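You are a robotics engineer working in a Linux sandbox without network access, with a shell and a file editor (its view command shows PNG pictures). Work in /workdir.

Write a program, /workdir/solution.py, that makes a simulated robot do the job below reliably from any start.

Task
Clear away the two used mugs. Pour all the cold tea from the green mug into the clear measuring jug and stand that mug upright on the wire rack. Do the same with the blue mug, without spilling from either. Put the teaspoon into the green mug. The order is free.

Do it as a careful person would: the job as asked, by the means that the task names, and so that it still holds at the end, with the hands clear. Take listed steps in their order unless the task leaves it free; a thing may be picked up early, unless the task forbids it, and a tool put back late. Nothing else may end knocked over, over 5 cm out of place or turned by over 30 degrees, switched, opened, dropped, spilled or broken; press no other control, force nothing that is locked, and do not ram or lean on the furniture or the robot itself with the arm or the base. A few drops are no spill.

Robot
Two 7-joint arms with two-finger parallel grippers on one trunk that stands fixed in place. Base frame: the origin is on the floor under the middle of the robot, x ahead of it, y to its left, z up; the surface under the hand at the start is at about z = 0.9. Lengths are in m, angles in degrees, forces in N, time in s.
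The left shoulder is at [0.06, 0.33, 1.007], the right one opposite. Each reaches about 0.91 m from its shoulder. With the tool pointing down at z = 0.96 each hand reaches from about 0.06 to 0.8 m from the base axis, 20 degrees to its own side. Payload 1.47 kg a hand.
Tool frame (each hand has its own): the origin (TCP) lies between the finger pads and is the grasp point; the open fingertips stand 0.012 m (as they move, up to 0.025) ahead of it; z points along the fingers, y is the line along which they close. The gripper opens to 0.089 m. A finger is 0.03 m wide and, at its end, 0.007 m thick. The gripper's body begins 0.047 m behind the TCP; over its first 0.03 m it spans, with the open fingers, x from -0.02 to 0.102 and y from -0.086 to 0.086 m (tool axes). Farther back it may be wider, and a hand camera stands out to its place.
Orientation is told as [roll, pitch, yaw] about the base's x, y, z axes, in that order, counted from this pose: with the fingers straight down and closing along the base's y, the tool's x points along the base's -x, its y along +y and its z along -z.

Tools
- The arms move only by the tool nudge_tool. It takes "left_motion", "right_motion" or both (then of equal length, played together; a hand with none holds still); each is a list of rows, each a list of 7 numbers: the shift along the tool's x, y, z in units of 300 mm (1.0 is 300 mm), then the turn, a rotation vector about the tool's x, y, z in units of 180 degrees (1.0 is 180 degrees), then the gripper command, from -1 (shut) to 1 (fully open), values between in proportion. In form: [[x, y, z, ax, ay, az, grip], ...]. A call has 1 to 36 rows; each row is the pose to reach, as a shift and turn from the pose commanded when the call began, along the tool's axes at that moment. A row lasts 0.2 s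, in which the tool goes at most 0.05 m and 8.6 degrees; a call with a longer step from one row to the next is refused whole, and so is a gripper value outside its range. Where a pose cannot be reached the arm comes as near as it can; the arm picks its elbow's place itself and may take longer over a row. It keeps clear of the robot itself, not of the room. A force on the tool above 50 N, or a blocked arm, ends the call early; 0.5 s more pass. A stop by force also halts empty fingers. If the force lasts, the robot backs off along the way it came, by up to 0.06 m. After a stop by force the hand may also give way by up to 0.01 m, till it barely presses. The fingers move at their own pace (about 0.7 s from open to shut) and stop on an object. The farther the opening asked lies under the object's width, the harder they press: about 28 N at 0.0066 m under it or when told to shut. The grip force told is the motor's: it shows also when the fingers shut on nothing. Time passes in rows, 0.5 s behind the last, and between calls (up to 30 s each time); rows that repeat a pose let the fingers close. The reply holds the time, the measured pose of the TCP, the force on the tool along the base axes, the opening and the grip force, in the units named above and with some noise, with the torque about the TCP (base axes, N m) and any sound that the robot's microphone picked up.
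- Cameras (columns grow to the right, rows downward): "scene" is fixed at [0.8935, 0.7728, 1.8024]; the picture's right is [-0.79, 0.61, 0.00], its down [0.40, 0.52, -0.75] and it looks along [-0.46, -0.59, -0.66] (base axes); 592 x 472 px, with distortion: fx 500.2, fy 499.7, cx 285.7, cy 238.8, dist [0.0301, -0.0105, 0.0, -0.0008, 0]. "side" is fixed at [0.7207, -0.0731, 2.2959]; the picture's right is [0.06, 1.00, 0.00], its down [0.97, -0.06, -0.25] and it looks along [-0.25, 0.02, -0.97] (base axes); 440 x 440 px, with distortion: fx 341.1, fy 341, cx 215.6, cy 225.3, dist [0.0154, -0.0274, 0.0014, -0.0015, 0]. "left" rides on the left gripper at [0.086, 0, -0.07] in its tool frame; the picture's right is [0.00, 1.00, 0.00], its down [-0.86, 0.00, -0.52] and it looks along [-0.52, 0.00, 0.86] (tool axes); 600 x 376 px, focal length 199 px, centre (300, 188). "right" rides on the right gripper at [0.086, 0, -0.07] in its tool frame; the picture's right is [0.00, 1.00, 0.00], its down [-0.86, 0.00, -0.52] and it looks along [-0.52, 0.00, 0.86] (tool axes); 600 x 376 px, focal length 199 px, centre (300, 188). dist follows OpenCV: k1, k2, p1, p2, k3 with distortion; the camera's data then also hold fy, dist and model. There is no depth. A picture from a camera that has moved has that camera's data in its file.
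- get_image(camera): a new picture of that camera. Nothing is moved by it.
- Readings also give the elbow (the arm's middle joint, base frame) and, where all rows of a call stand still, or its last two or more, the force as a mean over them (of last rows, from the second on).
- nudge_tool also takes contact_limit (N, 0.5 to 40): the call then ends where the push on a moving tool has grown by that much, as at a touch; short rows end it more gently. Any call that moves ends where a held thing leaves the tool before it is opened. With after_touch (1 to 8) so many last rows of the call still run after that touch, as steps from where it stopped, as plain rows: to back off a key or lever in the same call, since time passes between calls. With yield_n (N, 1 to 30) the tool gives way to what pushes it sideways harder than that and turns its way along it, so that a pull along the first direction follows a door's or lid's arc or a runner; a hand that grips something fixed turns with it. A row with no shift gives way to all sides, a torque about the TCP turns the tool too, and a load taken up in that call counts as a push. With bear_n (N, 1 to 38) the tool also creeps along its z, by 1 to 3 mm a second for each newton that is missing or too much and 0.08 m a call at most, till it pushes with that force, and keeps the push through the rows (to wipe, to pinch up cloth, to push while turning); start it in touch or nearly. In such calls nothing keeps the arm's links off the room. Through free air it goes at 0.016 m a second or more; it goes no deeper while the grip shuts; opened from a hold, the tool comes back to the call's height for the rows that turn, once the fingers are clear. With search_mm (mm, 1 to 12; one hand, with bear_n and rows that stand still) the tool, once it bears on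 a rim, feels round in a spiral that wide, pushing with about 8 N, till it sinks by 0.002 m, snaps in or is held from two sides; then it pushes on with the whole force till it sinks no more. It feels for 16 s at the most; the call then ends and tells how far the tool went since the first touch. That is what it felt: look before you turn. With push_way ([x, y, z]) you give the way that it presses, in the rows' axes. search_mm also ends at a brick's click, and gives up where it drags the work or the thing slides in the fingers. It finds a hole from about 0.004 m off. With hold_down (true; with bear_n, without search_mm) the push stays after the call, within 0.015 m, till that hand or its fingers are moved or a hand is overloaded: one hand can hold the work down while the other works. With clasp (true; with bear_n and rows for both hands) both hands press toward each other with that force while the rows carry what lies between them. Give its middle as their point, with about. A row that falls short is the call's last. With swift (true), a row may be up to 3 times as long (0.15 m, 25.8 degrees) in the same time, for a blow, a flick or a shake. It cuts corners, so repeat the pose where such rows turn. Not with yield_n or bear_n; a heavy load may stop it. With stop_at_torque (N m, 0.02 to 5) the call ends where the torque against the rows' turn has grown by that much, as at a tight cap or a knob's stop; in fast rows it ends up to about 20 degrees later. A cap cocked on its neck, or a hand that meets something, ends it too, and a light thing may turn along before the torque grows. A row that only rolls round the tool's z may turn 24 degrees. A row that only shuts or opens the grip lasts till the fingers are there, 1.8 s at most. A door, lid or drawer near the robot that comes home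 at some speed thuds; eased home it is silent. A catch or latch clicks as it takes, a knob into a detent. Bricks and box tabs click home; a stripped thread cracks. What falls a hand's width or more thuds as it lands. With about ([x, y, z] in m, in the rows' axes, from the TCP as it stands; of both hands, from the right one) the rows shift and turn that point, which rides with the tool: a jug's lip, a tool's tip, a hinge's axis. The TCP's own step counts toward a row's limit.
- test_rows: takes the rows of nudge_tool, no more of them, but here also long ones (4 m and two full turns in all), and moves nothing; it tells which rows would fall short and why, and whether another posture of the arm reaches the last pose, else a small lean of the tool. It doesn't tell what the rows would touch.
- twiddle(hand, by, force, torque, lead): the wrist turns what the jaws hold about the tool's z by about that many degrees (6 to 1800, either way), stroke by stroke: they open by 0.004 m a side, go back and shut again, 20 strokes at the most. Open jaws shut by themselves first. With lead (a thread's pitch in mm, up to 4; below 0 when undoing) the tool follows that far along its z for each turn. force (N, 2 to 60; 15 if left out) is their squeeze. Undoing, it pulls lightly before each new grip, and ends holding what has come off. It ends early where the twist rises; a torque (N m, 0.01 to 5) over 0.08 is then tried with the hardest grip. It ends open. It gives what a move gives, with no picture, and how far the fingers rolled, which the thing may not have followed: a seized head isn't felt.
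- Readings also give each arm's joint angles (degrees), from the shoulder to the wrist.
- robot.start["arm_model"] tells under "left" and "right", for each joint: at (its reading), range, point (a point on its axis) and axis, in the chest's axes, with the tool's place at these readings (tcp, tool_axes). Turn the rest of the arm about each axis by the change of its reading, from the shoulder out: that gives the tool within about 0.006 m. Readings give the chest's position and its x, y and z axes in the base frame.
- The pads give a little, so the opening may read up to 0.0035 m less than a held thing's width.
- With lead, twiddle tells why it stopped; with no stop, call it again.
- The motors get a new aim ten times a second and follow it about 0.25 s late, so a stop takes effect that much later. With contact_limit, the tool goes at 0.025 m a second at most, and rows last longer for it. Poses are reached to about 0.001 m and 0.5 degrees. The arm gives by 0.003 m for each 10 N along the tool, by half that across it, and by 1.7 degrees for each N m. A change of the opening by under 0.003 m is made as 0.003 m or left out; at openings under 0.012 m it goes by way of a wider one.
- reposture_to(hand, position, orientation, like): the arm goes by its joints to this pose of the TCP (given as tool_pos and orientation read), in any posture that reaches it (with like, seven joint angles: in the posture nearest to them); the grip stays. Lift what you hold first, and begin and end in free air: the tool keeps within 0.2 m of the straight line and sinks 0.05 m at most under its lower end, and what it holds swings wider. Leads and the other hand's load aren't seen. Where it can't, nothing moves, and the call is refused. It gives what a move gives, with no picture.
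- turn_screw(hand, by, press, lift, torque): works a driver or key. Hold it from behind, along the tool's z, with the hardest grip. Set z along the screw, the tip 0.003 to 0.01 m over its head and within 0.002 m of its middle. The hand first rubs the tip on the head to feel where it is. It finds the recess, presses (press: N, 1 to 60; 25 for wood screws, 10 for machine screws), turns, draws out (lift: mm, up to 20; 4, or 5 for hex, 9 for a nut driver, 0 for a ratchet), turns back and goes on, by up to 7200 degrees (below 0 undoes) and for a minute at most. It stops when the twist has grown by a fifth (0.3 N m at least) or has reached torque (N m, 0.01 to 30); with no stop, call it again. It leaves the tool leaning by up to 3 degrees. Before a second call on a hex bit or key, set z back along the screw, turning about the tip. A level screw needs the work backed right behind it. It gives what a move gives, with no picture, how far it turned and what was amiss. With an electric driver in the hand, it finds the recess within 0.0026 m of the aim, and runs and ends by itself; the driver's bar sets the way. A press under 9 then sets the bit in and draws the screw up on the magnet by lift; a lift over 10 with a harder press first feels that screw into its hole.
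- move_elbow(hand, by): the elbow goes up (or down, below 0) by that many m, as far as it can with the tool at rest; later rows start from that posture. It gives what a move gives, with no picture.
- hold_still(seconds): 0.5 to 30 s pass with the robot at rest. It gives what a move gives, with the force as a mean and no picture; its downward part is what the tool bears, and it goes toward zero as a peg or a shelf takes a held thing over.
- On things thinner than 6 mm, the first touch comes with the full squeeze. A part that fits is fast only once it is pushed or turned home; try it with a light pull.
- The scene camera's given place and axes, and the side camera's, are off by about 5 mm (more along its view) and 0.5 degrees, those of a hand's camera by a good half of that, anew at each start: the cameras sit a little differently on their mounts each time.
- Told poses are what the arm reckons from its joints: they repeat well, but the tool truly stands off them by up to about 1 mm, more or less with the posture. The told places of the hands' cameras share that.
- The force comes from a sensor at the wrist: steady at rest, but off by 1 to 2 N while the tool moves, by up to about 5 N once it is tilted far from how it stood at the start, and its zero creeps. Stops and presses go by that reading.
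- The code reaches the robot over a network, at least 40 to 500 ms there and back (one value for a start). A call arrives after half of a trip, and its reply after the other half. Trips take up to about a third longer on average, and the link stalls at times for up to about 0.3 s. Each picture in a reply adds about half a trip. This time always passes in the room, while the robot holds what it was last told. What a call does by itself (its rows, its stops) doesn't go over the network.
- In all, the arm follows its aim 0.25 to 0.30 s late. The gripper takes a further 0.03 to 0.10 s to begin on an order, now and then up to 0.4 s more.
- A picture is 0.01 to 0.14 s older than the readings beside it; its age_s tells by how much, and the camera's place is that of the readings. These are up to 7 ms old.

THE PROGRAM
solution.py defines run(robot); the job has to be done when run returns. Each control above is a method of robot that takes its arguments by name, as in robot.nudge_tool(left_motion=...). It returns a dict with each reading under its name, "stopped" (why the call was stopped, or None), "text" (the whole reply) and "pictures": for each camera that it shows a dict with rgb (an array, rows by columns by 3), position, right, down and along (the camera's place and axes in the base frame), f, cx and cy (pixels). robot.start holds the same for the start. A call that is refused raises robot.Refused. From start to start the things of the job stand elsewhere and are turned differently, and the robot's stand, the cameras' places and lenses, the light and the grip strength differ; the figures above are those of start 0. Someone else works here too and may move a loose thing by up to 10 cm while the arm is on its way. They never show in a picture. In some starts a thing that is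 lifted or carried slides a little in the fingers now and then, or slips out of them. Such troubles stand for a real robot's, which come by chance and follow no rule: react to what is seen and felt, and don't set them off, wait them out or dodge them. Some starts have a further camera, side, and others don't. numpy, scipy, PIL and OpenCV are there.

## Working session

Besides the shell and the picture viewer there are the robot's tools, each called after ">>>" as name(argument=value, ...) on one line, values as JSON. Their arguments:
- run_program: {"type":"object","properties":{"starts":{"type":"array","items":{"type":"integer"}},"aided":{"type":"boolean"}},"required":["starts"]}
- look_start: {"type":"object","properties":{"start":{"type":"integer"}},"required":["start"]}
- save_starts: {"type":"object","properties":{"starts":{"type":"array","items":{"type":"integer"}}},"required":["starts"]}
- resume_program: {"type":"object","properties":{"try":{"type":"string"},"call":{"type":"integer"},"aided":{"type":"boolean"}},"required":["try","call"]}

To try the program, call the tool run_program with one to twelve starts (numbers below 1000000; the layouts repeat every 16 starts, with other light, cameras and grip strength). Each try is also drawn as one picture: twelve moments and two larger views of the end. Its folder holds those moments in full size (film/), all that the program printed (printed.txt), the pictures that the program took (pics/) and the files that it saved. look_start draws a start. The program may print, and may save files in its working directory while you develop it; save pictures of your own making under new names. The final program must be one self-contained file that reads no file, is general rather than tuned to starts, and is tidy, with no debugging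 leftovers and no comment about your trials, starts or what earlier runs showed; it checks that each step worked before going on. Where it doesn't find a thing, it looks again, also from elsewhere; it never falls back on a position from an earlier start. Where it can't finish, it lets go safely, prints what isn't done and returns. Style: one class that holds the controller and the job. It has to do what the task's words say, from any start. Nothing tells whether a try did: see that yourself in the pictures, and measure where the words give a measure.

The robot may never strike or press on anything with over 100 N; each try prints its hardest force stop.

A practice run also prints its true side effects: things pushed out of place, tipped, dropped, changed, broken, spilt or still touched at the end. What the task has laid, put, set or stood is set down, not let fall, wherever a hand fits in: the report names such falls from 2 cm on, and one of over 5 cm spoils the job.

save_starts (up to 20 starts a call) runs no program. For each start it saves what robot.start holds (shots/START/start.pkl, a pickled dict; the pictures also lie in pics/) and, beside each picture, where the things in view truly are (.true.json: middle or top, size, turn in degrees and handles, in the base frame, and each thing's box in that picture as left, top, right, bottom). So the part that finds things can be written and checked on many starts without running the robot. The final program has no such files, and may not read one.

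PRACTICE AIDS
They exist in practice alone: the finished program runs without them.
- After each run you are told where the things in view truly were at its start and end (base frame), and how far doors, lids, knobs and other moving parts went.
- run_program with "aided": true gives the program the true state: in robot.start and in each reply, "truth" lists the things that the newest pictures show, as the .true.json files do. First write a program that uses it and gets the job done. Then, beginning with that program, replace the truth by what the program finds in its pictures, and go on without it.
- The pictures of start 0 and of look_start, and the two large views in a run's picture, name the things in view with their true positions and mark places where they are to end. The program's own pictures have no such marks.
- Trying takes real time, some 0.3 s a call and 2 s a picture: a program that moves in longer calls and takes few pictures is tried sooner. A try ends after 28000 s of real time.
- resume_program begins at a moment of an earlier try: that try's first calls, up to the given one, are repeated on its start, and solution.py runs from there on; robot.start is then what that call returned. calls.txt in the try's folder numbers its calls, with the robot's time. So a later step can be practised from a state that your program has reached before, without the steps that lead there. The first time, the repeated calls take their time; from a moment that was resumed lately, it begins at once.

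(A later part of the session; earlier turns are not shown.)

View /workdir/dev/t.png

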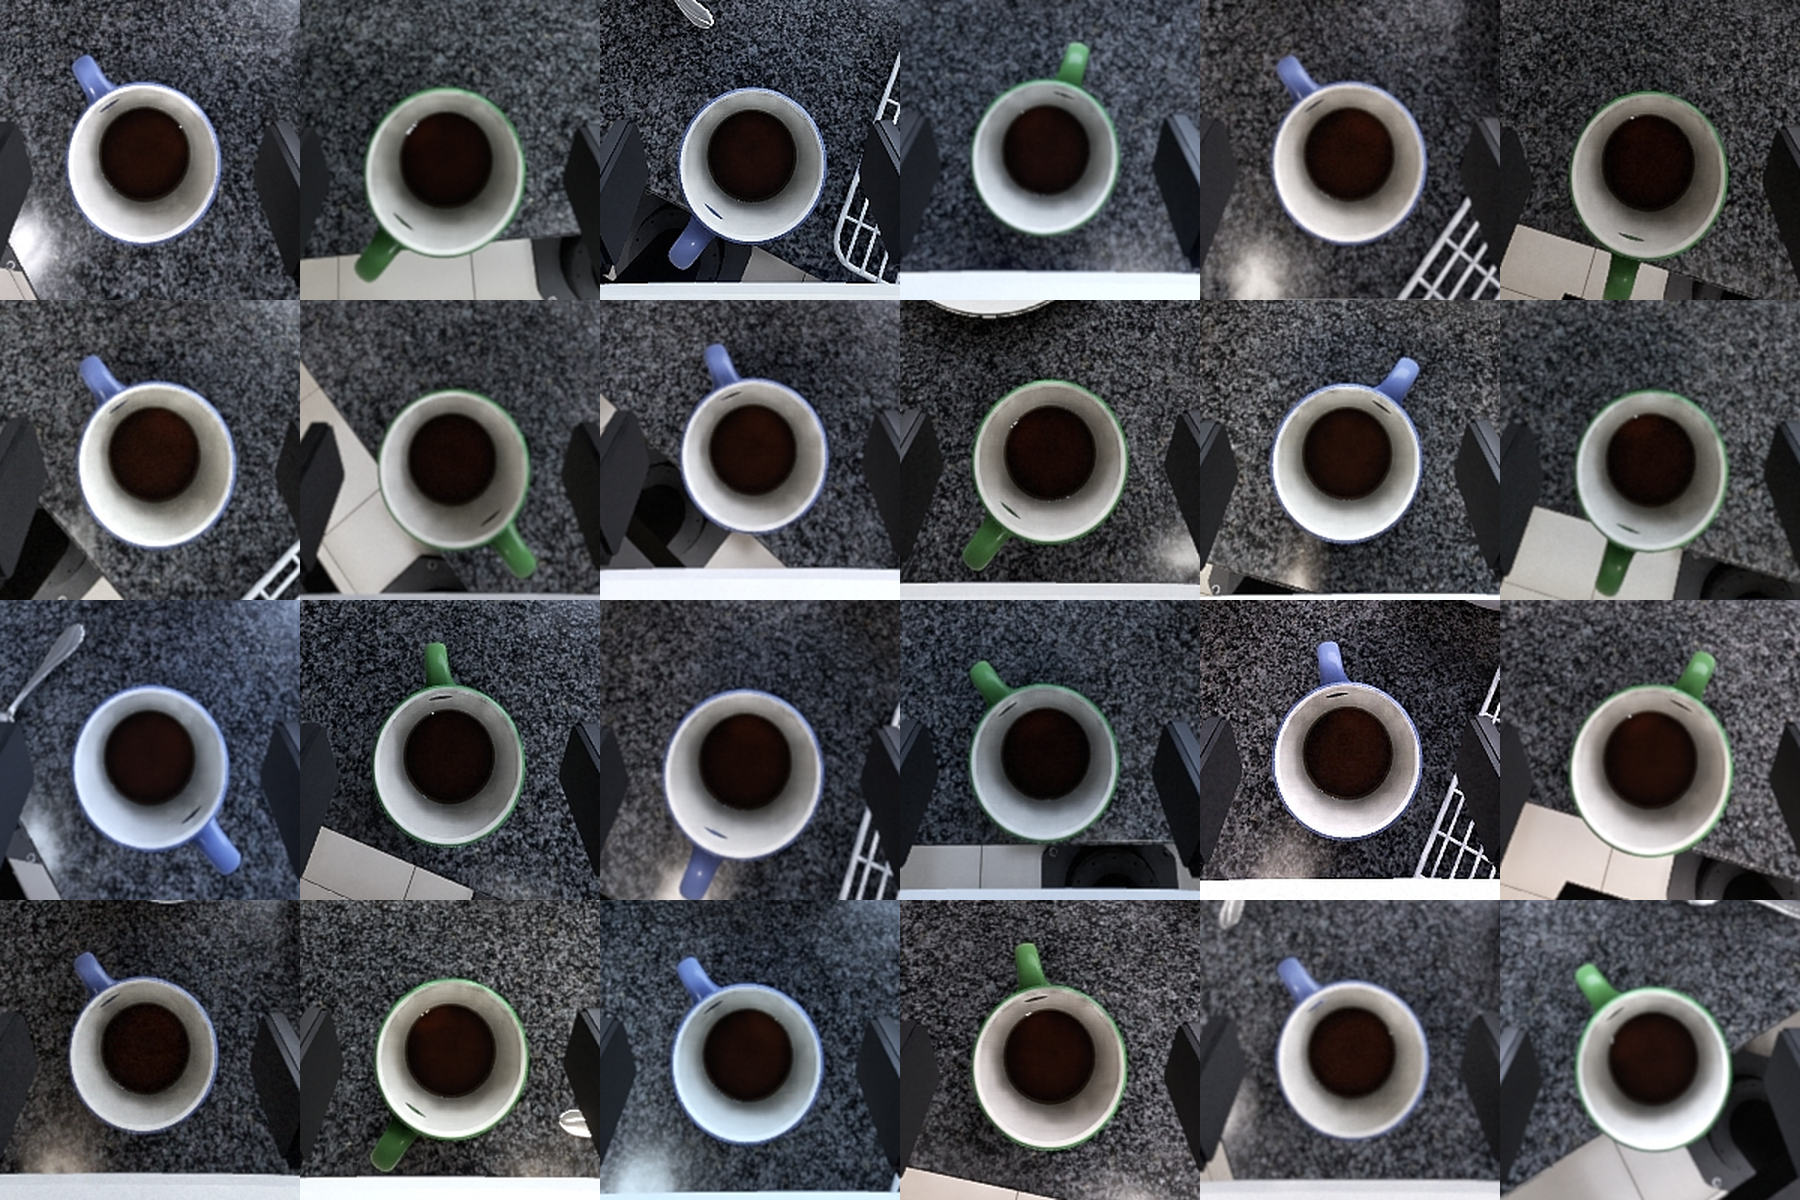

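```bash
cd /workdir; cat > dev/v0.py <<'E'
import sys,glob,pickle,math,numpy as np,cv2
from PIL import Image
def load(f):
    d=pickle.load(open(f,'rb')); return d,list(d['pictures'].values())[0]
def proj(p,P):
    c=(P-p['position'])@np.array([p['right'],p['down'],p['along']]).T
    return (c[...,0]/c[...,2]*p['f']+p['cx']-.5).astype('f4'),(c[...,1]/c[...,2]*p['f']+p['cy']-.5).astype('f4')
rows=[]
for f in sorted(glob.glob('runs/007_start*/shot_*right_spoon*'))+glob.glob('runs/006*/shot_04*'):
    d,p=load(f); t=[t for t in d['truth'] if t['name']=='teaspoon'][0]
    a=math.radians(t['yaw']); u,v=np.meshgrid(np.arange(-.09,.09,.0005),np.arange(-.03,.03,.0005))
    P=np.stack([t['centre'][0]+u*math.cos(a)-v*math.sin(a),t['centre'][1]+u*math.sin(a)+v*math.cos(a),0*u+.906],-1)
    rows.append(cv2.remap(p['rgb'],*proj(p,P),cv2.INTER_CUBIC))
    if 'dist' in p: print('dist',f)
rows+= [np.mean(rows,0).astype('u1')]*2
im=np.vstack([np.hstack(rows[i:i+5]) for i in range(0,15,5)])
J=[]
for f in sorted(glob.glob('runs/007_start*/shot_*right_jug*'))[:6]:
    d,p=load(f); J.append(p['rgb'])
im=np.vstack([im,np.hstack(J[:3]),np.hstack(J[3:])])
Image.fromarray(im).save('dev/t.png')
g=rows[12].min(2).astype(float)
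for x in range(36,330,12):
    col=g[:,x]; on=np.nonzero(col>125)[0]
    print(round(-.09+x*.0005,3), (len(on)*.5, (on.mean()-60)*.5) if len(on) else None,end='; ')
E
python3 dev/v0.py
```

```text
-0.072 (1.0, np.float64(6.75)); -0.066 (9.0, np.float64(5.25)); -0.06 (9.5, np.float64(2.94736842105263)); -0.054 (12.5, np.float64(3.020000000000003)); -0.048 (13.5, np.float64(4.296296296296298)); -0.042 (8.5, np.float64(1.882352941176471)); -0.036 (8.0, np.float64(1.59375)); -0.03 (8.5, np.float64(0.7941176470588225)); -0.024 (7.0, np.float64(0.25)); -0.018 (6.5, np.float64(0.26923076923077005)); -0.012 (4.5, np.float64(0.16666666666666785)); -0.006 (5.5, np.float64(-0.045454545454546746)); 0.0 (4.0, np.float64(0.1875)); 0.006 (5.5, np.float64(0.0)); 0.012 (5.0, np.float64(-0.25)); 0.018 (6.5, np.float64(4.884615384615387)); 0.024 (5.5, np.float64(6.954545454545453)); 0.03 (6.0, np.float64(5.5)); 0.036 (14.5, np.float64(2.655172413793103)); 0.042 (23.5, np.float64(0.4255319148936181)); 0.048 (28.0, np.float64(-1.303571428571427)); 0.054 (30.0, np.float64(1.25)); 0.06 (27.0, np.float64(2.5277777777777786)); 0.066 (20.5, np.float64(1.3292682926829258)); 0.072 (7.0, np.float64(0.9642857142857153)); 
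```

View /workdir/dev/t.png

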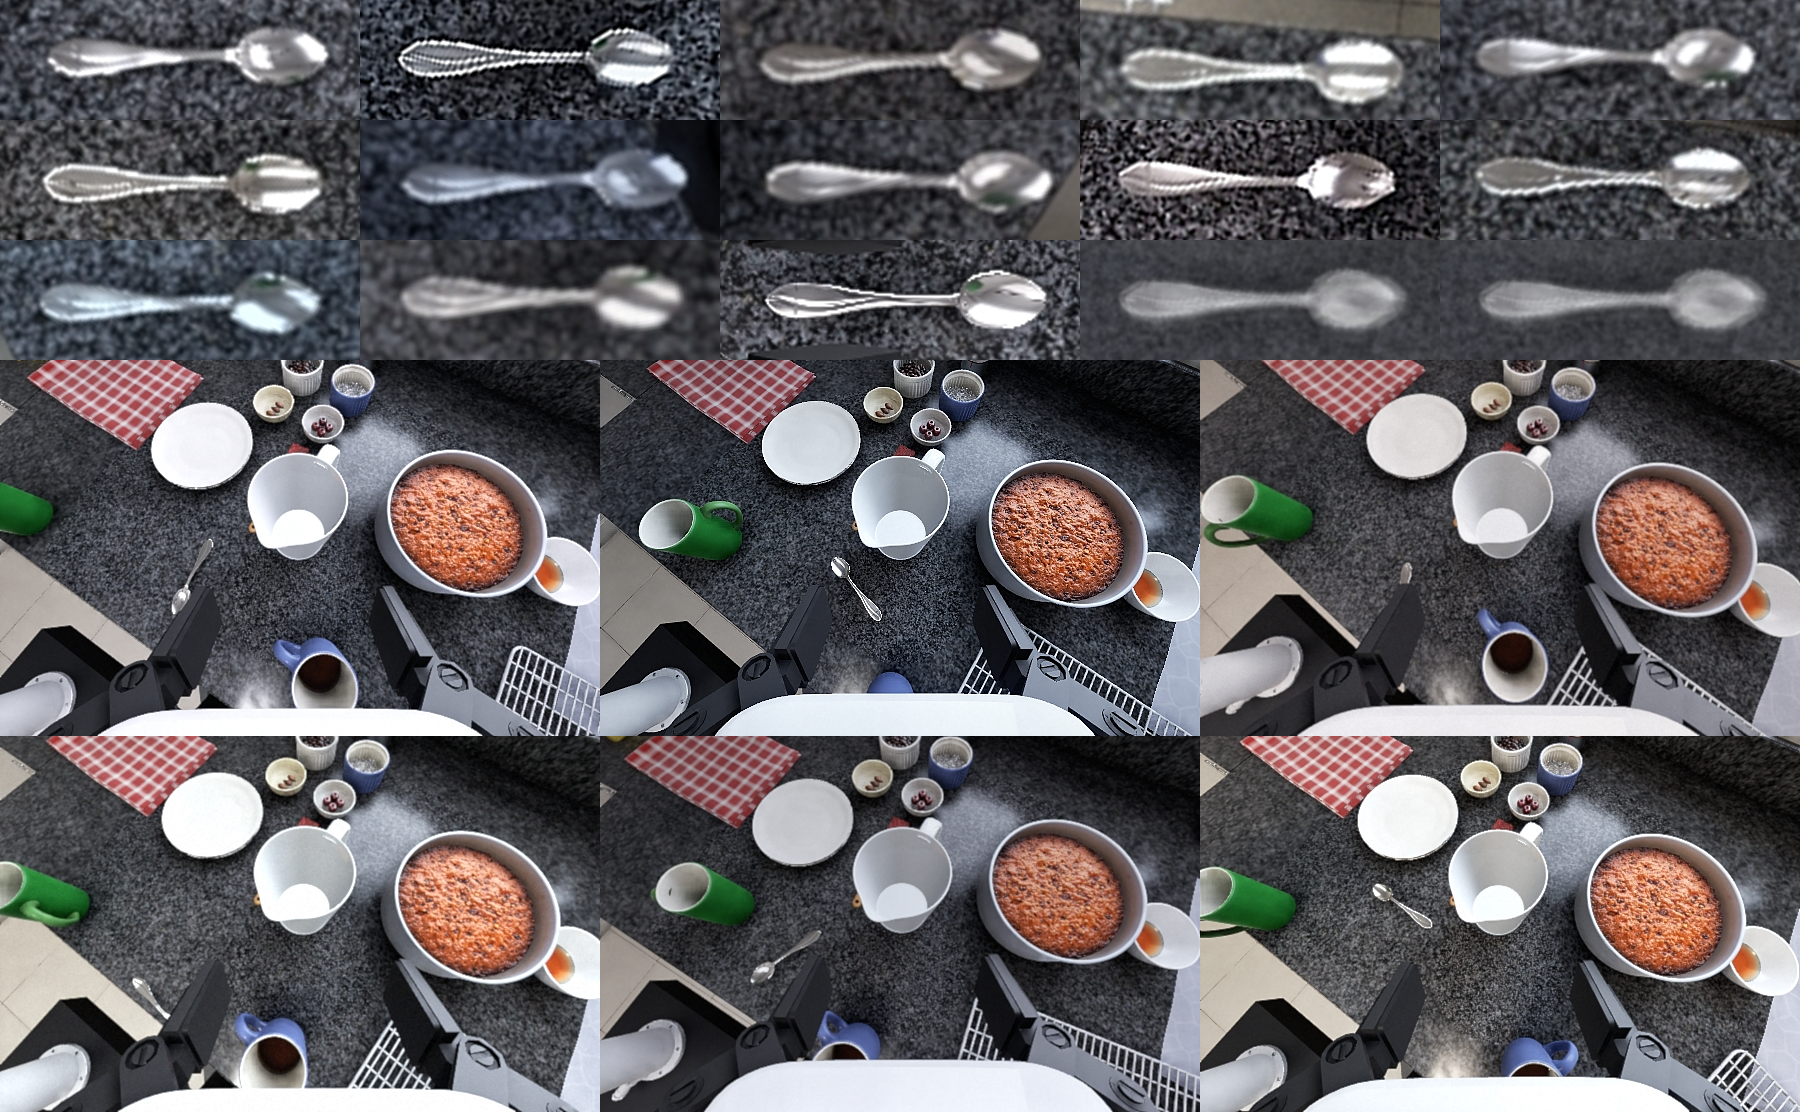

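```bash
cd /workdir; mkdir -p src; cat > src/a_head.py <<'E'
"""Clear away two used mugs: pour their tea into the jug, stand them on the wire
rack and put the teaspoon into the green one.

Everything is found with the two hand cameras. A hand leans 45 degrees with its
camera on top, so that the camera looks straight down on what is between the
fingers. Lengths are in metres, angles in degrees, places in the base frame.
"""
import itertools
import math
from types import SimpleNamespace

import cv2
import numpy as np
from scipy.spatial.transform import Rotation

# The things of the job.
TABLE = 0.9
MUG_RADIUS, MUG_HEIGHT, MUG_MOUTH = 0.039, 0.095, 0.0372
JUG_RADIUS, JUG_FOOT, JUG_RIM = 0.059, 0.047, TABLE + 0.145
RACK_HALF, RACK_TOP = np.array([0.2, 0.13]), TABLE + 0.018
SPOON_HALF = 0.069
# The spoon's outline: (place along it, toward the bowl; half width).
SPOON_OUTLINE = ((-0.062, 0.006), (-0.051, 0.0083), (-0.040, 0.007), (-0.028, 0.005),
                 (-0.016, 0.0035), (-0.004, 0.003), (0.008, 0.003), (0.018, 0.003),
                 (0.035, 0.011), (0.043, 0.0138), (0.051, 0.0138), (0.059, 0.0115))
WORK_AREA = np.array([[0.24, -0.92], [0.84, 0.72]])

UP = np.array([0.0, 0.0, 1.0])
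FINGERS_DOWN = np.diag([-1.0, 1.0, -1.0])


# ---------------------------------------------------------------- geometry

def wrap(angle):
    return (angle + 180) % 360 - 180


def heading(angle):
    """The level unit vector(s) at this azimuth."""
    angle = np.radians(angle)
    return np.stack([np.cos(angle), np.sin(angle), np.zeros_like(angle)], -1)


def azimuth(vector):
    return math.degrees(math.atan2(vector[1], vector[0]))


def at_height(place, z):
    return np.array([place[0], place[1], z])


def apart(a, b):
    """Level distance between two places."""
    return math.hypot(a[0] - b[0], a[1] - b[1])


def turned(axis, angle):
    return Rotation.from_rotvec(np.radians(angle) * np.asarray(axis)).as_matrix()


def turn_between(first, second):
    """Rotation vector (degrees, in the first frame's axes) from one frame to another."""
    return Rotation.from_matrix(first.T @ second).as_rotvec(degrees=True)


def leaning(toward, lean):
    """Tool axes with the fingers leaning from straight down, the camera on that side."""
    return turned(UP, toward) @ turned((0, -1, 0), lean) @ np.diag([1.0, -1.0, -1.0])


E
cat > src/b_vision.py <<'E'
# ------------------------------------------------------------------ vision

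def white_balance(rgb):
    """Gains that make the grey worktop, which fills most of the picture, neutral."""
    pixels = rgb[: rgb.shape[0] * 2 // 3].reshape(-1, 3).astype(np.float32) + 1
    pixels = pixels[(pixels.min(1) > 25) & (pixels.max(1) < 245)]
    return 1 / np.median(pixels / pixels.mean(1, keepdims=True), axis=0)


def make_view(picture, gains, shift=(0, 0, 0)):
    """A picture with its camera and the layers that the detectors read."""
    rgb = cv2.GaussianBlur(picture["rgb"].astype(np.float32), (0, 0), 0.7) * np.float32(gains)
    red, green, blue = cv2.split(cv2.GaussianBlur(rgb, (0, 0), 1.0))
    low, high = np.minimum.reduce([red, green, blue]), np.maximum.reduce([red, green, blue])
    greenish = (green - np.maximum(red, blue)) / (high + 25)
    bluish = np.minimum(blue - red, 1.3 * (blue - green)) / (high + 25)
    return SimpleNamespace(
        position=np.asarray(picture["position"]) + shift,
        axes=np.array([picture["right"], picture["down"], picture["along"]]),
        focal=picture["f"], centre=(picture["cx"] - 0.5, picture["cy"] - 0.5),
        rgb=rgb, light=np.log(rgb.min(2) + 12), tint=(high - low) / (high + 25),
        green=np.float32(greenish > 0.15), blue=np.float32(bluish > 0.2))


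def project(view, points):
    local = (points - view.position) @ view.axes.T
    depth = np.maximum(local[..., 2:], 1e-3)
    return np.float32(local[..., :2] / depth * view.focal + view.centre)


def sample(view, layer, points, outside=np.nan):
    """The layer's values where a 2-D array of points appears in the picture."""
    return cv2.remap(layer, project(view, points), None, cv2.INTER_LINEAR,
                     borderValue=(outside,) * 4)


def grid(area, z, step):
    """Points that cover a level rectangle: rows run along x, columns along y."""
    x, y = (np.arange(low, high, step) for low, high in zip(*area))
    return np.stack(np.broadcast_arrays(x[:, None], y[None, :], z), -1)


def around(place, reach):
    return np.array([np.subtract(place[:2], reach), np.add(place[:2], reach)])


def shifted(plan, offset, step):
    """A plan-view map read at a level offset from each of its cells."""
    move = np.float32([[1, 0, -offset[1] / step], [0, 1, -offset[0] / step]])
    return cv2.warpAffine(plan, move, plan.shape[::-1], flags=cv2.INTER_LINEAR,
                          borderValue=np.nan)


def evidence(contrast, full):
    """Contrast as a vote from 0 to 1; what is out of view gives none."""
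    return np.clip(np.nan_to_num(contrast / full), 0, 1)


def best_cell(score):
    return np.unravel_index(np.argmax(score), score.shape)


def find_mug(view, colour, rim_z, area):
    """The likeliest white mouth with that colour beside it: (score, rim centre)."""
    step = 0.002
    points = grid(area, rim_z, step)
    light = sample(view, view.light, points)
    ring = np.mean([evidence(shifted(light, 0.0335 * way, step)
                             - shifted(light, 0.042 * way, step), 0.5)
                    for way in heading(np.arange(0, 360, 12))], axis=0)
    radius = np.hypot(*np.mgrid[-30:31, -30:31]) * step
    collar = np.float32((radius > 0.038) & (radius < 0.058)) * step ** 2
    mouth = np.float32(radius < 0.03)
    patches = {name: sample(view, getattr(view, name), points, 0) for name in ("green", "blue")}
    beside = {name: cv2.filter2D(patch, -1, collar) for name, patch in patches.items()}
    inside = cv2.filter2D(patches[colour], -1, mouth / mouth.sum())
    own = beside.pop(colour)
    score = ring * evidence(own, 1e-4) * (own > beside.popitem()[1]) * (1 - inside)
    cell = best_cell(score)
    return float(score[cell]), points[cell]


def fit_rim(view, centre, radius, slack):
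    """Fit a level circle to a bright mouth's edge: (centre, radius, share of edge that fits)."""
    ways = heading(np.arange(0, 360, 5))
    offsets = np.linspace(-slack, slack, 49)
    centre = np.array(centre, float)
    for _ in range(2):
        points = centre + ways[:, None] * (radius + offsets)[None, :, None]
        profile = np.exp(sample(view, view.light, points))
        fall = np.nan_to_num(profile[:, :-4] - profile[:, 4:])
        edge = offsets[2:-2][fall.argmax(1)]
        strength = evidence(fall.max(1), 0.5 * np.percentile(fall.max(1), 75) + 1e-3)
        model = np.column_stack([ways[:, :2], np.ones(len(ways))])
        weight = strength
        for scale in (0.4, 0.2, 0.1, 0.1):
            fit = np.linalg.lstsq(model * weight[:, None], edge * weight, rcond=None)[0]
            miss = np.abs(model @ fit - edge) / slack
            weight = strength / (1 + (miss / scale) ** 2)
        centre[:2] += fit[:2]
        radius += fit[2]
    return centre, radius, float(np.mean((miss < 0.15) & (strength > 0.3)))


def find_handle(view, colour, rim):
    """Azimuth of a mug's handle in a view from above, or None."""
    angles = np.arange(0, 360, 3)
    arc = np.array([(0.052, -0.011), (0.059, -0.013), (0.065, -0.017), (0.070, -0.024)])
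    points = rim + heading(angles)[:, None] * arc[:, :1] + UP * arc[:, 1:]
    seen = sample(view, getattr(view, colour), points, 0).mean(1)
    score = seen - np.maximum(np.roll(seen, 6), np.roll(seen, -6))
    score = score + 0.5 * (np.roll(score, 1) + np.roll(score, -1))
    return float(angles[score.argmax()]) if score.max() > 0.8 else None


def tea_share(view, rim, axis=UP):
    """How much of a mug's bottom looks brown, seen down its mouth."""
    bottom = grid(around((0, 0), 0.03), 0.0, 0.002)
    disc = np.linalg.norm(bottom, axis=-1) < 0.028
    rgb = sample(view, view.rgb, bottom + rim - axis * (MUG_HEIGHT - 0.01), 0)
    red, green, _ = cv2.split(cv2.GaussianBlur(rgb, (0, 0), 1.5))
    return float(np.mean(((red - green) / (red + green + 8) > 0.15)[disc]))


def jug_score(view, places):
    """How well a pale jug standing at each of the places explains the picture."""
    def foot_to_rim(angles, share, margin):
        radius = JUG_FOOT + share * (JUG_RADIUS - JUG_FOOT) + margin
        return places[:, None] + heading(angles) * radius + UP * share * (JUG_RIM - TABLE)

    toward = view.position - places
    front = np.degrees(np.arctan2(toward[:, 1], toward[:, 0]))[:, None]
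    level = np.hypot(toward[:, 0], toward[:, 1])[:, None]
    apex = JUG_FOOT + (JUG_RADIUS - JUG_FOOT) * toward[:, 2:] / (JUG_RIM - TABLE)
    limb = np.degrees(np.arccos(np.clip(apex / level, 0, 1)))
    outline = [(front + limb + (360 - 2 * limb) * np.linspace(0.03, 0.97, 16), 1.0),
               (front + limb * np.linspace(-0.9, 0.9, 6), 0.0)]
    outline += [(front + limb * np.array([-1, 1]), share) for share in (0.2, 0.4, 0.6, 0.8)]
    votes, pale = [], []
    for angles, share in outline:
        inner, outer = (foot_to_rim(angles, share, margin) for margin in (-0.005, 0.006))
        light = sample(view, view.light, inner)
        vote = evidence(light - sample(view, view.light, outer), 0.45)
        hidden = (limb < 25) & (share < 1)
        votes.append(np.where(hidden, np.nan, vote))
        pale.append(np.where(hidden, np.nan, sample(view, view.tint, inner, 1) < 0.17))
    return np.nanmean(np.hstack(votes), 1) * np.nanmean(np.hstack(pale), 1)


def find_jug(views, area):
    """The likeliest place of the jug in one or more views: (score, rim centre)."""
    for step in (0.008, 0.002):
        places = grid(area, TABLE, step).reshape(-1, 3)
        score = np.mean([jug_score(view, places) for view in views], axis=0)
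        place = places[score.argmax()]
        area = around(place, 0.012)
    return float(score.max()), at_height(place, JUG_RIM)


def find_rack(view, area):
    """The likeliest rectangle of thin pale wires: (score, centre, azimuth of its length)."""
    step, reach = 0.004, 0.27
    light = np.exp(view.light)
    wires = cv2.morphologyEx(light, cv2.MORPH_TOPHAT, np.ones((9, 9), np.uint8))
    wires = wires / np.percentile(light[:300], 97) * (view.tint < 0.2)
    points = grid(area + [[-reach], [reach]], RACK_TOP, step / 2)
    plan = sample(view, np.float32(wires), points, 0)
    plan = evidence(cv2.GaussianBlur(plan, (0, 0), 2.5)[::2, ::2] - 0.09, 0.1)
    points = points[::2, ::2]
    offsets = grid(around((0, 0), reach + step / 2), 0.0, step)
    middle = len(offsets) // 2
    offsets -= offsets[middle, middle]
    best = (-1.0, None, None)
    for angle in range(-90, 90, 3):
        local = np.abs(offsets @ turned(UP, angle))[..., :2]
        beyond = (local - RACK_HALF).max(-1)
        parts = ((beyond < 0, 0.5), ((beyond < 0) & (beyond > -0.02), 0.5),
                 ((beyond > 0.004) & (beyond < 0.024), -0.7))
        template = np.float32(sum(part * weight / part.sum() for part, weight in parts))
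        score = cv2.matchTemplate(plan, template, cv2.TM_CCORR)
        cell = best_cell(score)
        if score[cell] > best[0]:
            best = (float(score[cell]), points[cell[0] + middle, cell[1] + middle], float(angle))
    return best


def find_spoon(view, area, step=0.002, angles=range(0, 360, 8), z=TABLE + 0.006):
    """The likeliest bright grey spoon shape: (score, middle, azimuth of the bowl)."""
    points = grid(area, z, step)
    light = sample(view, view.light - 3 * np.maximum(view.tint - 0.15, 0), points)
    metal = cv2.GaussianBlur(light, (0, 0), 0.001 / step)
    ground = cv2.GaussianBlur(sample(view, view.light, points), (0, 0), 0.0018 / step)
    best = (-1.0, None, None)
    for angle in angles:
        along, across = heading(angle), heading(angle + 90)
        votes = []
        for place, half in SPOON_OUTLINE:
            sides = (shifted(ground, place * along + side * (half + 0.005) * across, step)
                     for side in (-1, 1))
            insides = (shifted(metal, place * along + side * (half - 0.003) * across, step)
                       for side in (-1, 1))
            inside, beside = np.array(list(insides)), np.array(list(sides))
            votes.append(0.5 * evidence(inside.mean(0) - beside.max(0), 0.7)
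                         + 0.5 * evidence(inside.min(0) - beside.mean(0), 0.7))
        ends = [evidence(shifted(metal, end * (SPOON_HALF - 0.006) * along, step)
                         - shifted(ground, end * (SPOON_HALF + 0.006) * along, step), 0.7)
                for end in (-1, 1)]
        handle, bowl = np.mean(votes[:8] + ends[:1], 0), np.mean(votes[8:] + ends[1:], 0)
        score = np.sqrt(handle * bowl)
        cell = best_cell(score)
        if score[cell] > best[0]:
            best = (float(score[cell]), points[cell], float(angle))
    return best


E
cat > dev/ev1.py <<'E'
import glob,pickle,time,sys
exec(open('src/a_head.py').read()); exec(open('src/b_vision.py').read())
def load(f):
    d=pickle.load(open(f,'rb')); return d,list(d['pictures'].values())[0]
def tr(D):
    T={}
    for d in D:
        for t in d['truth']:
            if t['name']=='mug': T['mug',tuple(t['centre'])]=t
            else: T[t['name']]=t
    m=sorted([v for k,v in T.items() if k[0]=='mug'],key=lambda t:t['centre'][1])
    o={}
    for c,t in (('blue',m[0]),('green',m[-1])): o[c]=(np.array(t['centre'])-.019*heading(t['yaw']),t['yaw'])
    t=T['measuring jug']; o['jug']=(np.array(t['centre'])-.015*heading(t['yaw']),0)
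    o['rack']=(np.array(T['rack']['top']),T['rack']['yaw']); o['spoon']=(np.array(T['teaspoon']['centre']),T['teaspoon']['yaw'])
    return o
what=sys.argv[1]
def e(p,t): return '(%4.0f,%4.0f)'%tuple((p-t[0])[:2]*1000)
for R in sorted(glob.glob('runs/007_start*')):
    S={f.split('/')[-1][8:-4]:load(f) for f in glob.glob(R+'/shot_*')}
    T=tr([d for d,p in S.values()])
    G={h:white_balance(S[h+'_look'][1]['rgb']) for h in ('left','right')}
    V={k:make_view(p,G[k.split('_')[0]]) for k,(d,p) in S.items() if 'scene' not in k}
    out=[R[-2:]]; t0=time.time()
    if what=='mug':
        for c,h in (('blue','right'),('green','left')):
            for k in ('left_look','right_look'):
                s,p=find_mug(V[k],c,.995,WORK_AREA); out.append('%.2f%s'%(s,e(p,T[c])))
            for k in ('_mughigh','_muglow'):
                v=V[h+k]; s,p=find_mug(v,c,.995,around(T[c][0],.17)); p,r,f=fit_rim(v,p,MUG_MOUTH,.006)
                out.append('[%.2f%s r%.1f f%.2f h%.0f t%.2f]'%(s,e(p,T[c]),r*1000,f,wrap((find_handle(v,c,p) or 999)-T[c][1]),tea_share(v,p)))
            out.append('\n  ')
        out.pop()
    if what=='jug':
        for ks in (['left_look'],['right_look'],['left_look','right_look'],['left_jug'],['right_jug']):
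            s,p=find_jug([V[k] for k in ks],WORK_AREA); out.append('%.2f%s'%(s,e(p,T['jug'])))
        for k in ('left_jug','right_jug'):
            p,r,f=fit_rim(V[k],at_height(T['jug'][0],JUG_RIM),JUG_RADIUS,.012); out.append('[%s r%.1f f%.2f]'%(e(p,T['jug']),r*1000,f))
    if what=='rack':
        for k in ('right_look','right_rack','left_look','right_mughigh'):
            s,p,a=find_rack(V[k],WORK_AREA); out.append('%.2f%s %4.0f'%(s,e(p,T['rack']),wrap(2*(a-T['rack'][1]))/2))
    if what=='spoon':
        for k in ('left_look','right_look','left_spoon','right_spoon'):
            s,p,a=find_spoon(V[k],WORK_AREA if 'look' in k else around(T['spoon'][0],.2)); out.append('%.2f%s %4.0f'%(s,e(p,T['spoon']),wrap(a-T['spoon'][1])))
    print(*out,'%.1fs'%(time.time()-t0))
E
python3 dev/ev1.py mug; python3 dev/ev1.py jug;  python3 dev/ev1.py rack; python3 dev/ev1.py spoon
```

```text
16 0.85(  -1,   1) 0.77(  -3,   3) [0.98(  -3,   2) r38.9 f1.00 h0 t1.00] [0.98(  -2,   2) r38.7 f0.99 h0 t1.00] 
   0.72(  -3,   5) 0.39(   5,-207) [0.98(  -4,   3) r39.9 f0.99 h1 t1.00] [0.81(  -4,   3) r39.9 f0.97 h1 t1.00] 1.7s
17 0.72(  -1,  10) 0.93(  -3,  -8) [1.00(   1,  -2) r37.7 f0.99 h0 t1.00] [1.00(   1,  -2) r37.1 f0.96 h0 t1.00] 
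   0.94(   3,  -1) 0.73(   3, -21) [1.00(   3,   2) r38.2 f0.97 h-2 t1.00] [1.00(   3,   1) r37.6 f1.00 h-2 t1.00] 1.5s
18 0.74(  -6,   4) 0.78( 304, 140) [0.99(   2,   2) r39.1 f1.00 h-1 t1.00] [1.00(   2,   1) r38.9 f1.00 h-1 t1.00] 
   0.58(  -3,  -1) 0.30(  51,-181) [0.97(  -5,  -1) r39.4 f1.00 h-1 t1.00] [0.96(  -5,  -2) r39.4 f1.00 h-1 t1.00] 1.3s
19 0.85(  -3,   3) 0.73(   3,  -5) [0.97(   3,  -2) r39.8 f1.00 h-1 t1.00] [0.97(   3,  -2) r39.7 f1.00 h-1 t1.00] 
   0.84(  -1,  -7) 0.33(  11,-229) [0.95(   1,  -4) r38.5 f0.99 h1 t1.00] [0.88(   1,  -4) r37.9 f1.00 h1 t1.00] 1.3s
20 0.99( 404, 156) 0.88( 396,  80) [1.00(   5,   1) r38.4 f0.99 h1 t1.00] [1.00(   5,   1) r37.6 f0.99 h1 t1.00] 
   0.86(   3,  -2) 1.00(   1, -12) [1.00(   3,  -2) r38.7 f1.00 h0 t1.00] [0.96(   3,  -1) r38.8 f1.00 h0 t1.00] 1.4s
21 0.90(   2,   2) 0.84(  -0,   0) [1.00(   2,   2) r38.3 f1.00 h-3 t1.00] [1.00(   2,   1) r38.0 f0.96 h3 t1.00] 
   0.88(  -6,  -4) 0.40(  -2,-204) [1.00(  -3,  -2) r38.7 f1.00 h0 t1.00] [0.91(  -2,  -2) r38.2 f0.97 h0 t1.00] 1.3s
22 0.89(  -1,   5) 0.81( 339, 145) [0.97(  -1,  -2) r39.5 f1.00 h-1 t1.00] [0.97(  -1,  -2) r39.4 f1.00 h-1 t1.00] 
   0.73(  -0,   1) 0.33(  50,-203) [0.99(  -1,   1) r38.6 f1.00 h-1 t1.00] [1.00(  -1,   2) r38.5 f1.00 h-1 t1.00] 1.5s
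23 0.80(  -2,   8) 0.66(   0,   4) [1.00(  -4,   1) r39.7 f1.00 h-1 t1.00] [1.00(  -4,   1) r39.7 f1.00 h-1 t1.00] 
   0.88(  -3,   4) 0.94(   1,  10) [1.00(   1,   4) r38.1 f0.99 h1 t1.00] [1.00(   1,   4) r37.6 f1.00 h1 t1.00] 1.3s
24 0.90( 299, 274) 0.86(  -3,   0) [1.00(   3,   2) r38.0 f0.97 h0 t1.00] [1.00(   3,   2) r37.6 f0.97 h3 t1.00] 
   0.55(  -3,  -3) 0.40(  55,-183) [0.95(  -2,  -2) r40.3 f1.00 h-1 t1.00] [0.73(  -1,  -2) r40.6 f1.00 h-1 t1.00] 1.3s
25 0.92(   6,  -1) 0.87(   2,  -1) [1.00(   2,   6) r38.2 f1.00 h-1 t1.00] [1.00(   2,   6) r37.8 f0.99 h-1 t1.00] 
   0.84(   4,  -6) 0.57(   4, -12) [1.00(   4,  -2) r38.9 f0.99 h0 t1.00] [0.99(   4,  -2) r38.8 f1.00 h0 t1.00] 1.3s
26 0.83( 273, 415) 0.85(  -3,   3) [0.99(  -1,   2) r38.6 f0.99 h1 t1.00] [0.99(  -0,   2) r38.3 f1.00 h1 t1.00] 
   0.81(   0,  -1) 0.41(   2,-201) [1.00(   1,  -1) r38.9 f1.00 h1 t1.00] [1.00(   1,  -0) r39.0 f1.00 h-2 t1.00] 1.3s
27 0.79(  -3,  -0) 0.92(  -1,  -0) [0.98(   1,   3) r38.6 f1.00 h2 t1.00] [1.00(   1,   3) r38.0 f1.00 h2 t1.00] 
   0.78(  -3,  -1) 1.00(   1,  -9) [1.00(  -2,  -0) r39.0 f1.00 h-3 t1.00] [0.93(  -1,   0) r38.7 f1.00 h0 t1.00] 1.4s
16 0.62(   0,   2) 0.73(  -2,   0) 0.65(   0,   2) 0.73( -12,   6) 0.83(  -8,   4) [(   0,   2) r61.8 f0.81] [(  -3,   2) r60.3 f0.76] 1.3s
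17 0.66(-228,-208) 0.67(-222,-380) 0.47(-154,-216) 0.83(   2,   2) 0.87(  -8,  -4) [(  -1,   2) r59.0 f0.82] [(  -2,  -4) r58.2 f0.75] 1.7s
18 0.74(  -4,   2) 0.70(-274,-358) 0.63(  -2,   0) 0.80( -10,  -2) 0.81(  -2,  -2) [(  -4,  -0) r60.7 f0.79] [(   1,  -0) r60.5 f0.76] 1.1s
19 0.70(  -4,  -2) 0.62(-194,-476) 0.52(   4,  -4) 0.87(  -6,  -4) 0.75(   4,  -2) [(  -3,  -1) r59.4 f0.81] [(   5,  -2) r61.8 f0.76] 1.1s
20 0.65(   6, -10) 0.81(   0,  -8) 0.69(   0,  -8) 0.83(   0,  -6) 0.86(  -2,   0) [(   2,  -4) r60.4 f0.79] [(   1,  -3) r59.0 f0.79] 1.1s
21 0.71(  -2,   2) 0.65(-196,-414) 0.64(  -2,   0) 0.90(  -8,   0) 0.88(  -6,   0) [(  -4,   0) r59.8 f0.82] [(  -2,   1) r59.6 f0.81] 1.2s
22 0.72(  -4,   8) 0.62(-174,-604) 0.57(   0,   2) 0.81(  -8,   2) 0.78(  -4,   0) [(  -2,   3) r59.7 f0.81] [(  -1,  -0) r61.0 f0.78] 1.3s
23 0.77(  -6,   8) 0.55(-194,-308) 0.55(   0,   6) 0.91(  -4,   4) 0.78(  -2,   0) [(  -1,   5) r59.3 f0.79] [(  -1,   2) r61.7 f0.79] 1.2s
24 0.62(   0,   0) 0.70(  -6,  -8) 0.63(  -2,   0) 0.73( -12,   4) 0.90(  -8,  -2) [(   0,   0) r62.1 f0.79] [(  -3,  -1) r58.6 f0.79] 1.0s
25 0.63(   6,  -4) 0.69(   0,  -6) 0.64(   2,   2) 0.77(  -2,  -6) 0.87(  -6,   2) [(   4,  -5) r60.3 f0.82] [(  -1,   2) r59.0 f0.76] 1.0s
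26 0.82(   3,  -2) 0.88(  -3,  -2) 0.82(   1,  -0) 0.88(   1,   2) 0.86(  -1,   4) [(   0,  -0) r60.7 f0.82] [(  -2,   2) r59.6 f0.74] 1.0s
27 0.68(  -4,   0) 0.75(  -4,  -8) 0.64(  -2,  -4) 0.80(  -8,  -2) 0.85(  -6,   2) [(  -4,   0) r60.3 f0.78] [(  -1,  -1) r59.5 f0.79] 1.0s
16 0.76(  -8,  11)    0 0.68(  -4,   3)    0 0.29(   0,   7)    0 0.13( 244, 339)  -63 1.6s
17 0.84(  -6,   0)    0 0.83(  -6,  -4)    0 0.67(  -2,  20)    0 0.54(  -2,  68)    0 1.5s
18 0.80(   0,   0)    0 0.80(   0,   0)    0 0.64(  -8,  12)    0 0.25( -64,  76)  -90 1.6s
19 0.86(   3,  -5)   -2 0.83(  -1,  -9)    1 0.69(  -1,   7)    1 0.27( -57,  75)  -89 1.5s
20 0.77(   4,  -1)   -1 0.83(   0,  -5)   -1 0.53(  12,   3)    2 0.30( -72,  67)  -88 1.6s
21 0.82(   2,   9)    0 0.73(   2,   1)    0 0.35(   2,   9)    0 0.37(  22,   5)    0 1.7s
22 0.77(  -3,   2)   -1 0.70(  -3,   2)    2 0.24( 117, 294)   -1 0.14( 305, 358)  -22 1.6s
23 0.90(  -2,   4)   -2 0.81(   2,   4)    1 0.59(   2,  16)   -2 0.39(  -2,   8)   -2 1.8s
24 0.80(  -5,   5)    0 0.77(  -1,   1)    0 0.46(   3,   5)    3 0.35(  -1,   9)    0 1.6s
25 0.78(   4,   7)   -1 0.81(   0,   3)   -1 0.39(   4,   7)   -1 0.12( 308, 279)   65 1.6s
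26 0.77(  -1,   5)    0 0.72(  -5,   1)    0 0.16(  79, 237)   63 0.16( 103, 145)   18 1.6s
27 0.71(  -4,   3)   -1 0.62(  -4,  -1)   -1 0.26(   0,   3)    2 0.14( 260, 331)  -61 2.3s
16 0.82(  -2,   1)   -1 0.66( -12,-905)  -17 0.87(   0,   2)   -1 0.89(  -2,   2)   -1 18.2s
17 0.89(  -1,   2)   -1 0.94(  -3, -10)   -1 0.99(   2,   0)   -1 1.00(   0,  -6)   -1 16.6s
18 0.94(  -5,   2)   -2 0.70(   1,   0)   -2 0.97(  -2,   2)   -2 0.95(   2,   0)   -2 13.5s
19 0.87(  -3,  -3)   -1 0.66(   3,  -1)   -1 0.91(  -2,   2)   -1 0.87(   4,   0)   -1 13.3s
20 0.78(   3,  -2)    2 0.67(   7,-738)   26 0.77(   4,  -4)    2 0.80(   6,   0)    2 13.9s
21 0.86(  -4,  -1)   -1 0.72(   0,   5)   -1 0.85(  -4,  -2)   -1 0.84(  -2,   0)   -1 16.8s
22 0.63(  -3,   4)    5 0.64(  67,-812)  -51 0.86(   0,   2)   -3 0.94(   2,   0)   -3 16.9s
23 0.80(  -1,   7)    5 0.65(  -1,   7)   -3 0.68(   2,   2)   -3 0.71(  -2,   0) -179 16.3s
24 0.82(  -2,  -3)   -3 0.84(  -8,  -1)    5 0.81(  -4,   2)   -3 0.79(  -4,   2)   -3 15.0s
25 0.80(   5,  -1)    3 0.68(   3,   1)    3 0.91(   4,  -4)    3 0.83(   0,   6)    3 15.3s
26 0.69(   4,   0)    2 0.67(   2,   0)    2 0.76(   2,   0)    2 0.79(  -2,   0)    2 18.3s
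27 0.76(  -1,   1)   -1 0.71(  -1,  -5)   -1 0.93(  -6,   0)   -1 0.92(  -2,  -2)   -1 17.2s
```

```bash
cd /workdir; python3 - <<'E'
s=open('src/b_vision.py').read()
i=s.index('def find_spoon')
s=s[:i]+'''def find_spoon(view, area, step=0.002, angles=range(0, 360, 6), z=TABLE + 0.006):
    """The best match of the spoon's bright shape: (score, middle, azimuth of the bowl)."""
    reach = SPOON_HALF + 0.016
    points = grid(area + [[-reach], [reach]], z, step)
    light = sample(view, view.light - 3 * np.maximum(view.tint - 0.15, 0), points)
    seen = np.isfinite(light)
    if not seen.any():
        return 0.0, None, None
    light = np.where(seen, light - np.median(light[seen]), 0)
    light = cv2.GaussianBlur(np.clip(light, -0.5, 1.2), (0, 0), 0.0012 / step)
    middle = int(reach / step)
    offsets = np.stack(np.mgrid[-middle:middle + 1, -middle:middle + 1], -1) * step
    best = (-1.0, None, None)
    for angle in angles:
        along, across = np.moveaxis(offsets @ turned(UP, angle)[:2, :2], -1, 0)
        beyond = np.maximum(np.abs(across) - np.interp(along, *zip(*SPOON_OUTLINE)),
                            np.abs(along) - SPOON_HALF)
        window = np.float32(beyond < 0.011)
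        window /= window.sum()
        shape = np.clip(0.5 - beyond / 0.004, 0, 1)
        shape -= np.sum(shape * window)
        template = np.float32(shape * window / np.sqrt(np.sum(shape ** 2 * window)))
        match, mean, square = (cv2.matchTemplate(layer, kernel, cv2.TM_CCORR) for layer, kernel
                               in ((light, template), (light, window), (light ** 2, window)))
        score = match / np.sqrt(np.maximum(square - mean ** 2, 0) + 0.01)
        cell = best_cell(score)
        if score[cell] > best[0]:
            best = (float(score[cell]), points[cell[0] + middle, cell[1] + middle], float(angle))
    return best


'''
s=s.replace('''    votes, pale = [], []
    for angles, share in outline:
        inner, outer = (foot_to_rim(angles, share, margin) for margin in (-0.005, 0.006))
        light = sample(view, view.light, inner)
        vote = evidence(light - sample(view, view.light, outer), 0.45)
        hidden = (limb < 25) & (share < 1)
        votes.append(np.where(hidden, np.nan, vote))
        pale.append(np.where(hidden, np.nan, sample(view, view.tint, inner, 1) < 0.17))
''','''    solid = cv2.morphologyEx(view.light, cv2.MORPH_OPEN, np.ones((7, 7), np.uint8))
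    plastic = np.float32((solid > np.percentile(view.light[:300], 97) - 0.9) & (view.tint < 0.2))
    votes, pale = [], []
    for angles, share in outline:
        inner, outer = (foot_to_rim(angles, share, margin) for margin in (-0.005, 0.006))
        vote = evidence(sample(view, solid, inner) - sample(view, solid, outer), 0.45)
        hidden = (limb < 25) & (share < 1)
        votes.append(np.where(hidden, np.nan, vote))
        pale.append(np.where(hidden, np.nan, sample(view, plastic, inner, 0)))
''')
open('src/b_vision.py','w').write(s)
s=open('src/a_head.py').read()
i=s.index('SPOON_OUTLINE ='); j=s.index('WORK_AREA')
s=s[:i]+'''SPOON_OUTLINE = ((-0.069, 0.002), (-0.062, 0.0065), (-0.051, 0.0083), (-0.036, 0.006),
                 (-0.016, 0.0035), (0.0, 0.0028), (0.024, 0.003), (0.030, 0.008),
                 (0.038, 0.0125), (0.047, 0.014), (0.057, 0.0125), (0.064, 0.009),
                 (0.069, 0.002))
'''+s[j:]
s=s.replace("WORK_AREA = np.array([[0.24, -0.92], [0.84, 0.72]])","WORK_AREA = np.array([[0.24, -0.9], [0.70, 0.7]])\nJUG_AREA = np.array([[0.3, -0.6], [0.85, 0.6]])").replace('0.0372','0.0385')
open('src/a_head.py','w').write(s)
E
sed -i 's/s,p=find_jug(\[V\[k\] for k in ks\],WORK_AREA)/s,p=find_jug([V[k] for k in ks],JUG_AREA)/' dev/ev1.py
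python3 dev/ev1.py jug;  python3 dev/ev1.py spoon
```

```text
16 0.62(   0,   2) 0.71(  -2,   0) 0.65(  -2,   0) 0.73(  -8,   4) 0.83(  -8,   4) [(   0,   2) r61.8 f0.81] [(  -3,   2) r60.3 f0.76] 1.2s
17 0.48(  -8,   6) 0.64(  -8, -12) 0.42(  -4, -12) 0.83(  -4,   2) 0.86(  -6,  -2) [(  -1,   2) r59.0 f0.82] [(  -2,  -4) r58.2 f0.75] 0.9s
18 0.74(  -4,   2) 0.61(   0,  -2) 0.61(  -2,  -2) 0.80( -10,  -2) 0.82(  -2,  -2) [(  -4,  -0) r60.7 f0.79] [(   1,  -0) r60.5 f0.76] 0.8s
19 0.60(  -4,  -2) 0.53(   4,  -4) 0.47(  -2,  -8) 0.87(  -8,  -2) 0.74(   4,  -2) [(  -3,  -1) r59.4 f0.81] [(   5,  -2) r61.8 f0.76] 1.0s
20 0.62(   8,  -6) 0.75(   0,  -6) 0.64(   2,  -6) 0.84(   0,  -4) 0.87(  -2,   0) [(   2,  -4) r60.4 f0.79] [(   1,  -3) r59.0 f0.79] 0.9s
21 0.66(  -2,   2) 0.59(  -2,   2) 0.62(  -2,   2) 0.90(  -8,   0) 0.88(  -6,   0) [(  -4,   0) r59.8 f0.82] [(  -2,   1) r59.6 f0.81] 1.0s
22 0.67(  -4,   6) 0.58(   0,   0) 0.55(  -2,   4) 0.81(  -8,   2) 0.78(  -4,   0) [(  -2,   3) r59.7 f0.81] [(  -1,  -0) r61.0 f0.78] 0.8s
23 0.81(  -2,   6) 0.50(-368,-328) 0.57(   0,   6) 0.92(  -4,   4) 0.78(  -2,   0) [(  -1,   5) r59.3 f0.79] [(  -1,   2) r61.7 f0.79] 0.8s
24 0.59(   0,   0) 0.70(  -6,  -8) 0.60(  -2,  -4) 0.72(  -8,   0) 0.91(  -8,  -2) [(   0,   0) r62.1 f0.79] [(  -3,  -1) r58.6 f0.79] 0.8s
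25 0.63(   4,  -4) 0.66(   0,  -6) 0.60(   0,  -6) 0.78(  -2,  -6) 0.86(  -6,   2) [(   4,  -5) r60.3 f0.82] [(  -1,   2) r59.0 f0.76] 1.0s
26 0.82(   3,  -2) 0.88(  -3,  -2) 0.82(   1,  -0) 0.88(   1,   2) 0.85(  -3,  -2) [(   0,  -0) r60.7 f0.82] [(  -2,   2) r59.6 f0.74] 1.0s
27 0.64(  -4,   0) 0.72(  -4,  -8) 0.61(  -4,  -8) 0.80(  -8,  -2) 0.85(  -6,   2) [(  -4,   0) r60.3 f0.78] [(  -1,  -1) r59.5 f0.79] 0.8s
16 0.75(  -5,   0)  179 0.76(   1,   6)   -7 0.80(  -3,   1)   -1 0.83(  -3,   1)   -1 2.3s
17 0.80(   0,   3)   -1 0.76(  -2,  -9)   -1 0.80(   3,   3)   -1 0.86(   1,  -1)   -1 3.0s
18 0.84(  -4,   1)   -2 0.76(   4,   1)   -8 0.87(  -3,   1)   -2 0.86(   1,  -1)   -2 2.9s
19 0.78(  -2,  -2)   -1 0.70(   4,   2)   -1 0.80(  -1,  -1)   -1 0.78(   5,  -1)   -1 3.4s
20 0.79(   4,  -3)    4 0.74(   4,  -7)   -2 0.74(   3,  -3)    4 0.76(   3,   1)   -2 3.1s
21 0.78(  -3,   0)    1 0.75(   1,   8)    1 0.81(  -3,  -1)    1 0.80(  -1,   1)    1 3.0s
22 0.78(  -2,   3)    1 0.71(   4,   3)   -5 0.83(  -1,   3)    1 0.81(  -1,  -1)   -5 2.9s
23 0.82(   0,   6)    3 0.77(   0,   8)   -3 0.80(  -1,   5)    3 0.75(  -5,   3)    3 2.8s
24 0.75(  -3,  -4)    1 0.80(  -5,   0)    1 0.82(  -3,   1)    1 0.85(  -3,   1)    1 3.1s
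25 0.79(   6,  -2)   -3 0.76(   4,   4)   -3 0.81(   5,  -3)   -3 0.79(   1,   7)   -3 2.8s
26 0.82(   1,  -1)    0 0.75(  -1,  -1)    6 0.81(   3,   1)    0 0.82(  -1,   1)    0 2.5s
27 0.78(  -4,  -2)   -1 0.78(   2,  -2)    5 0.81(  -5,   1)   -1 0.80(   1,   1)   -1 2.5s
```

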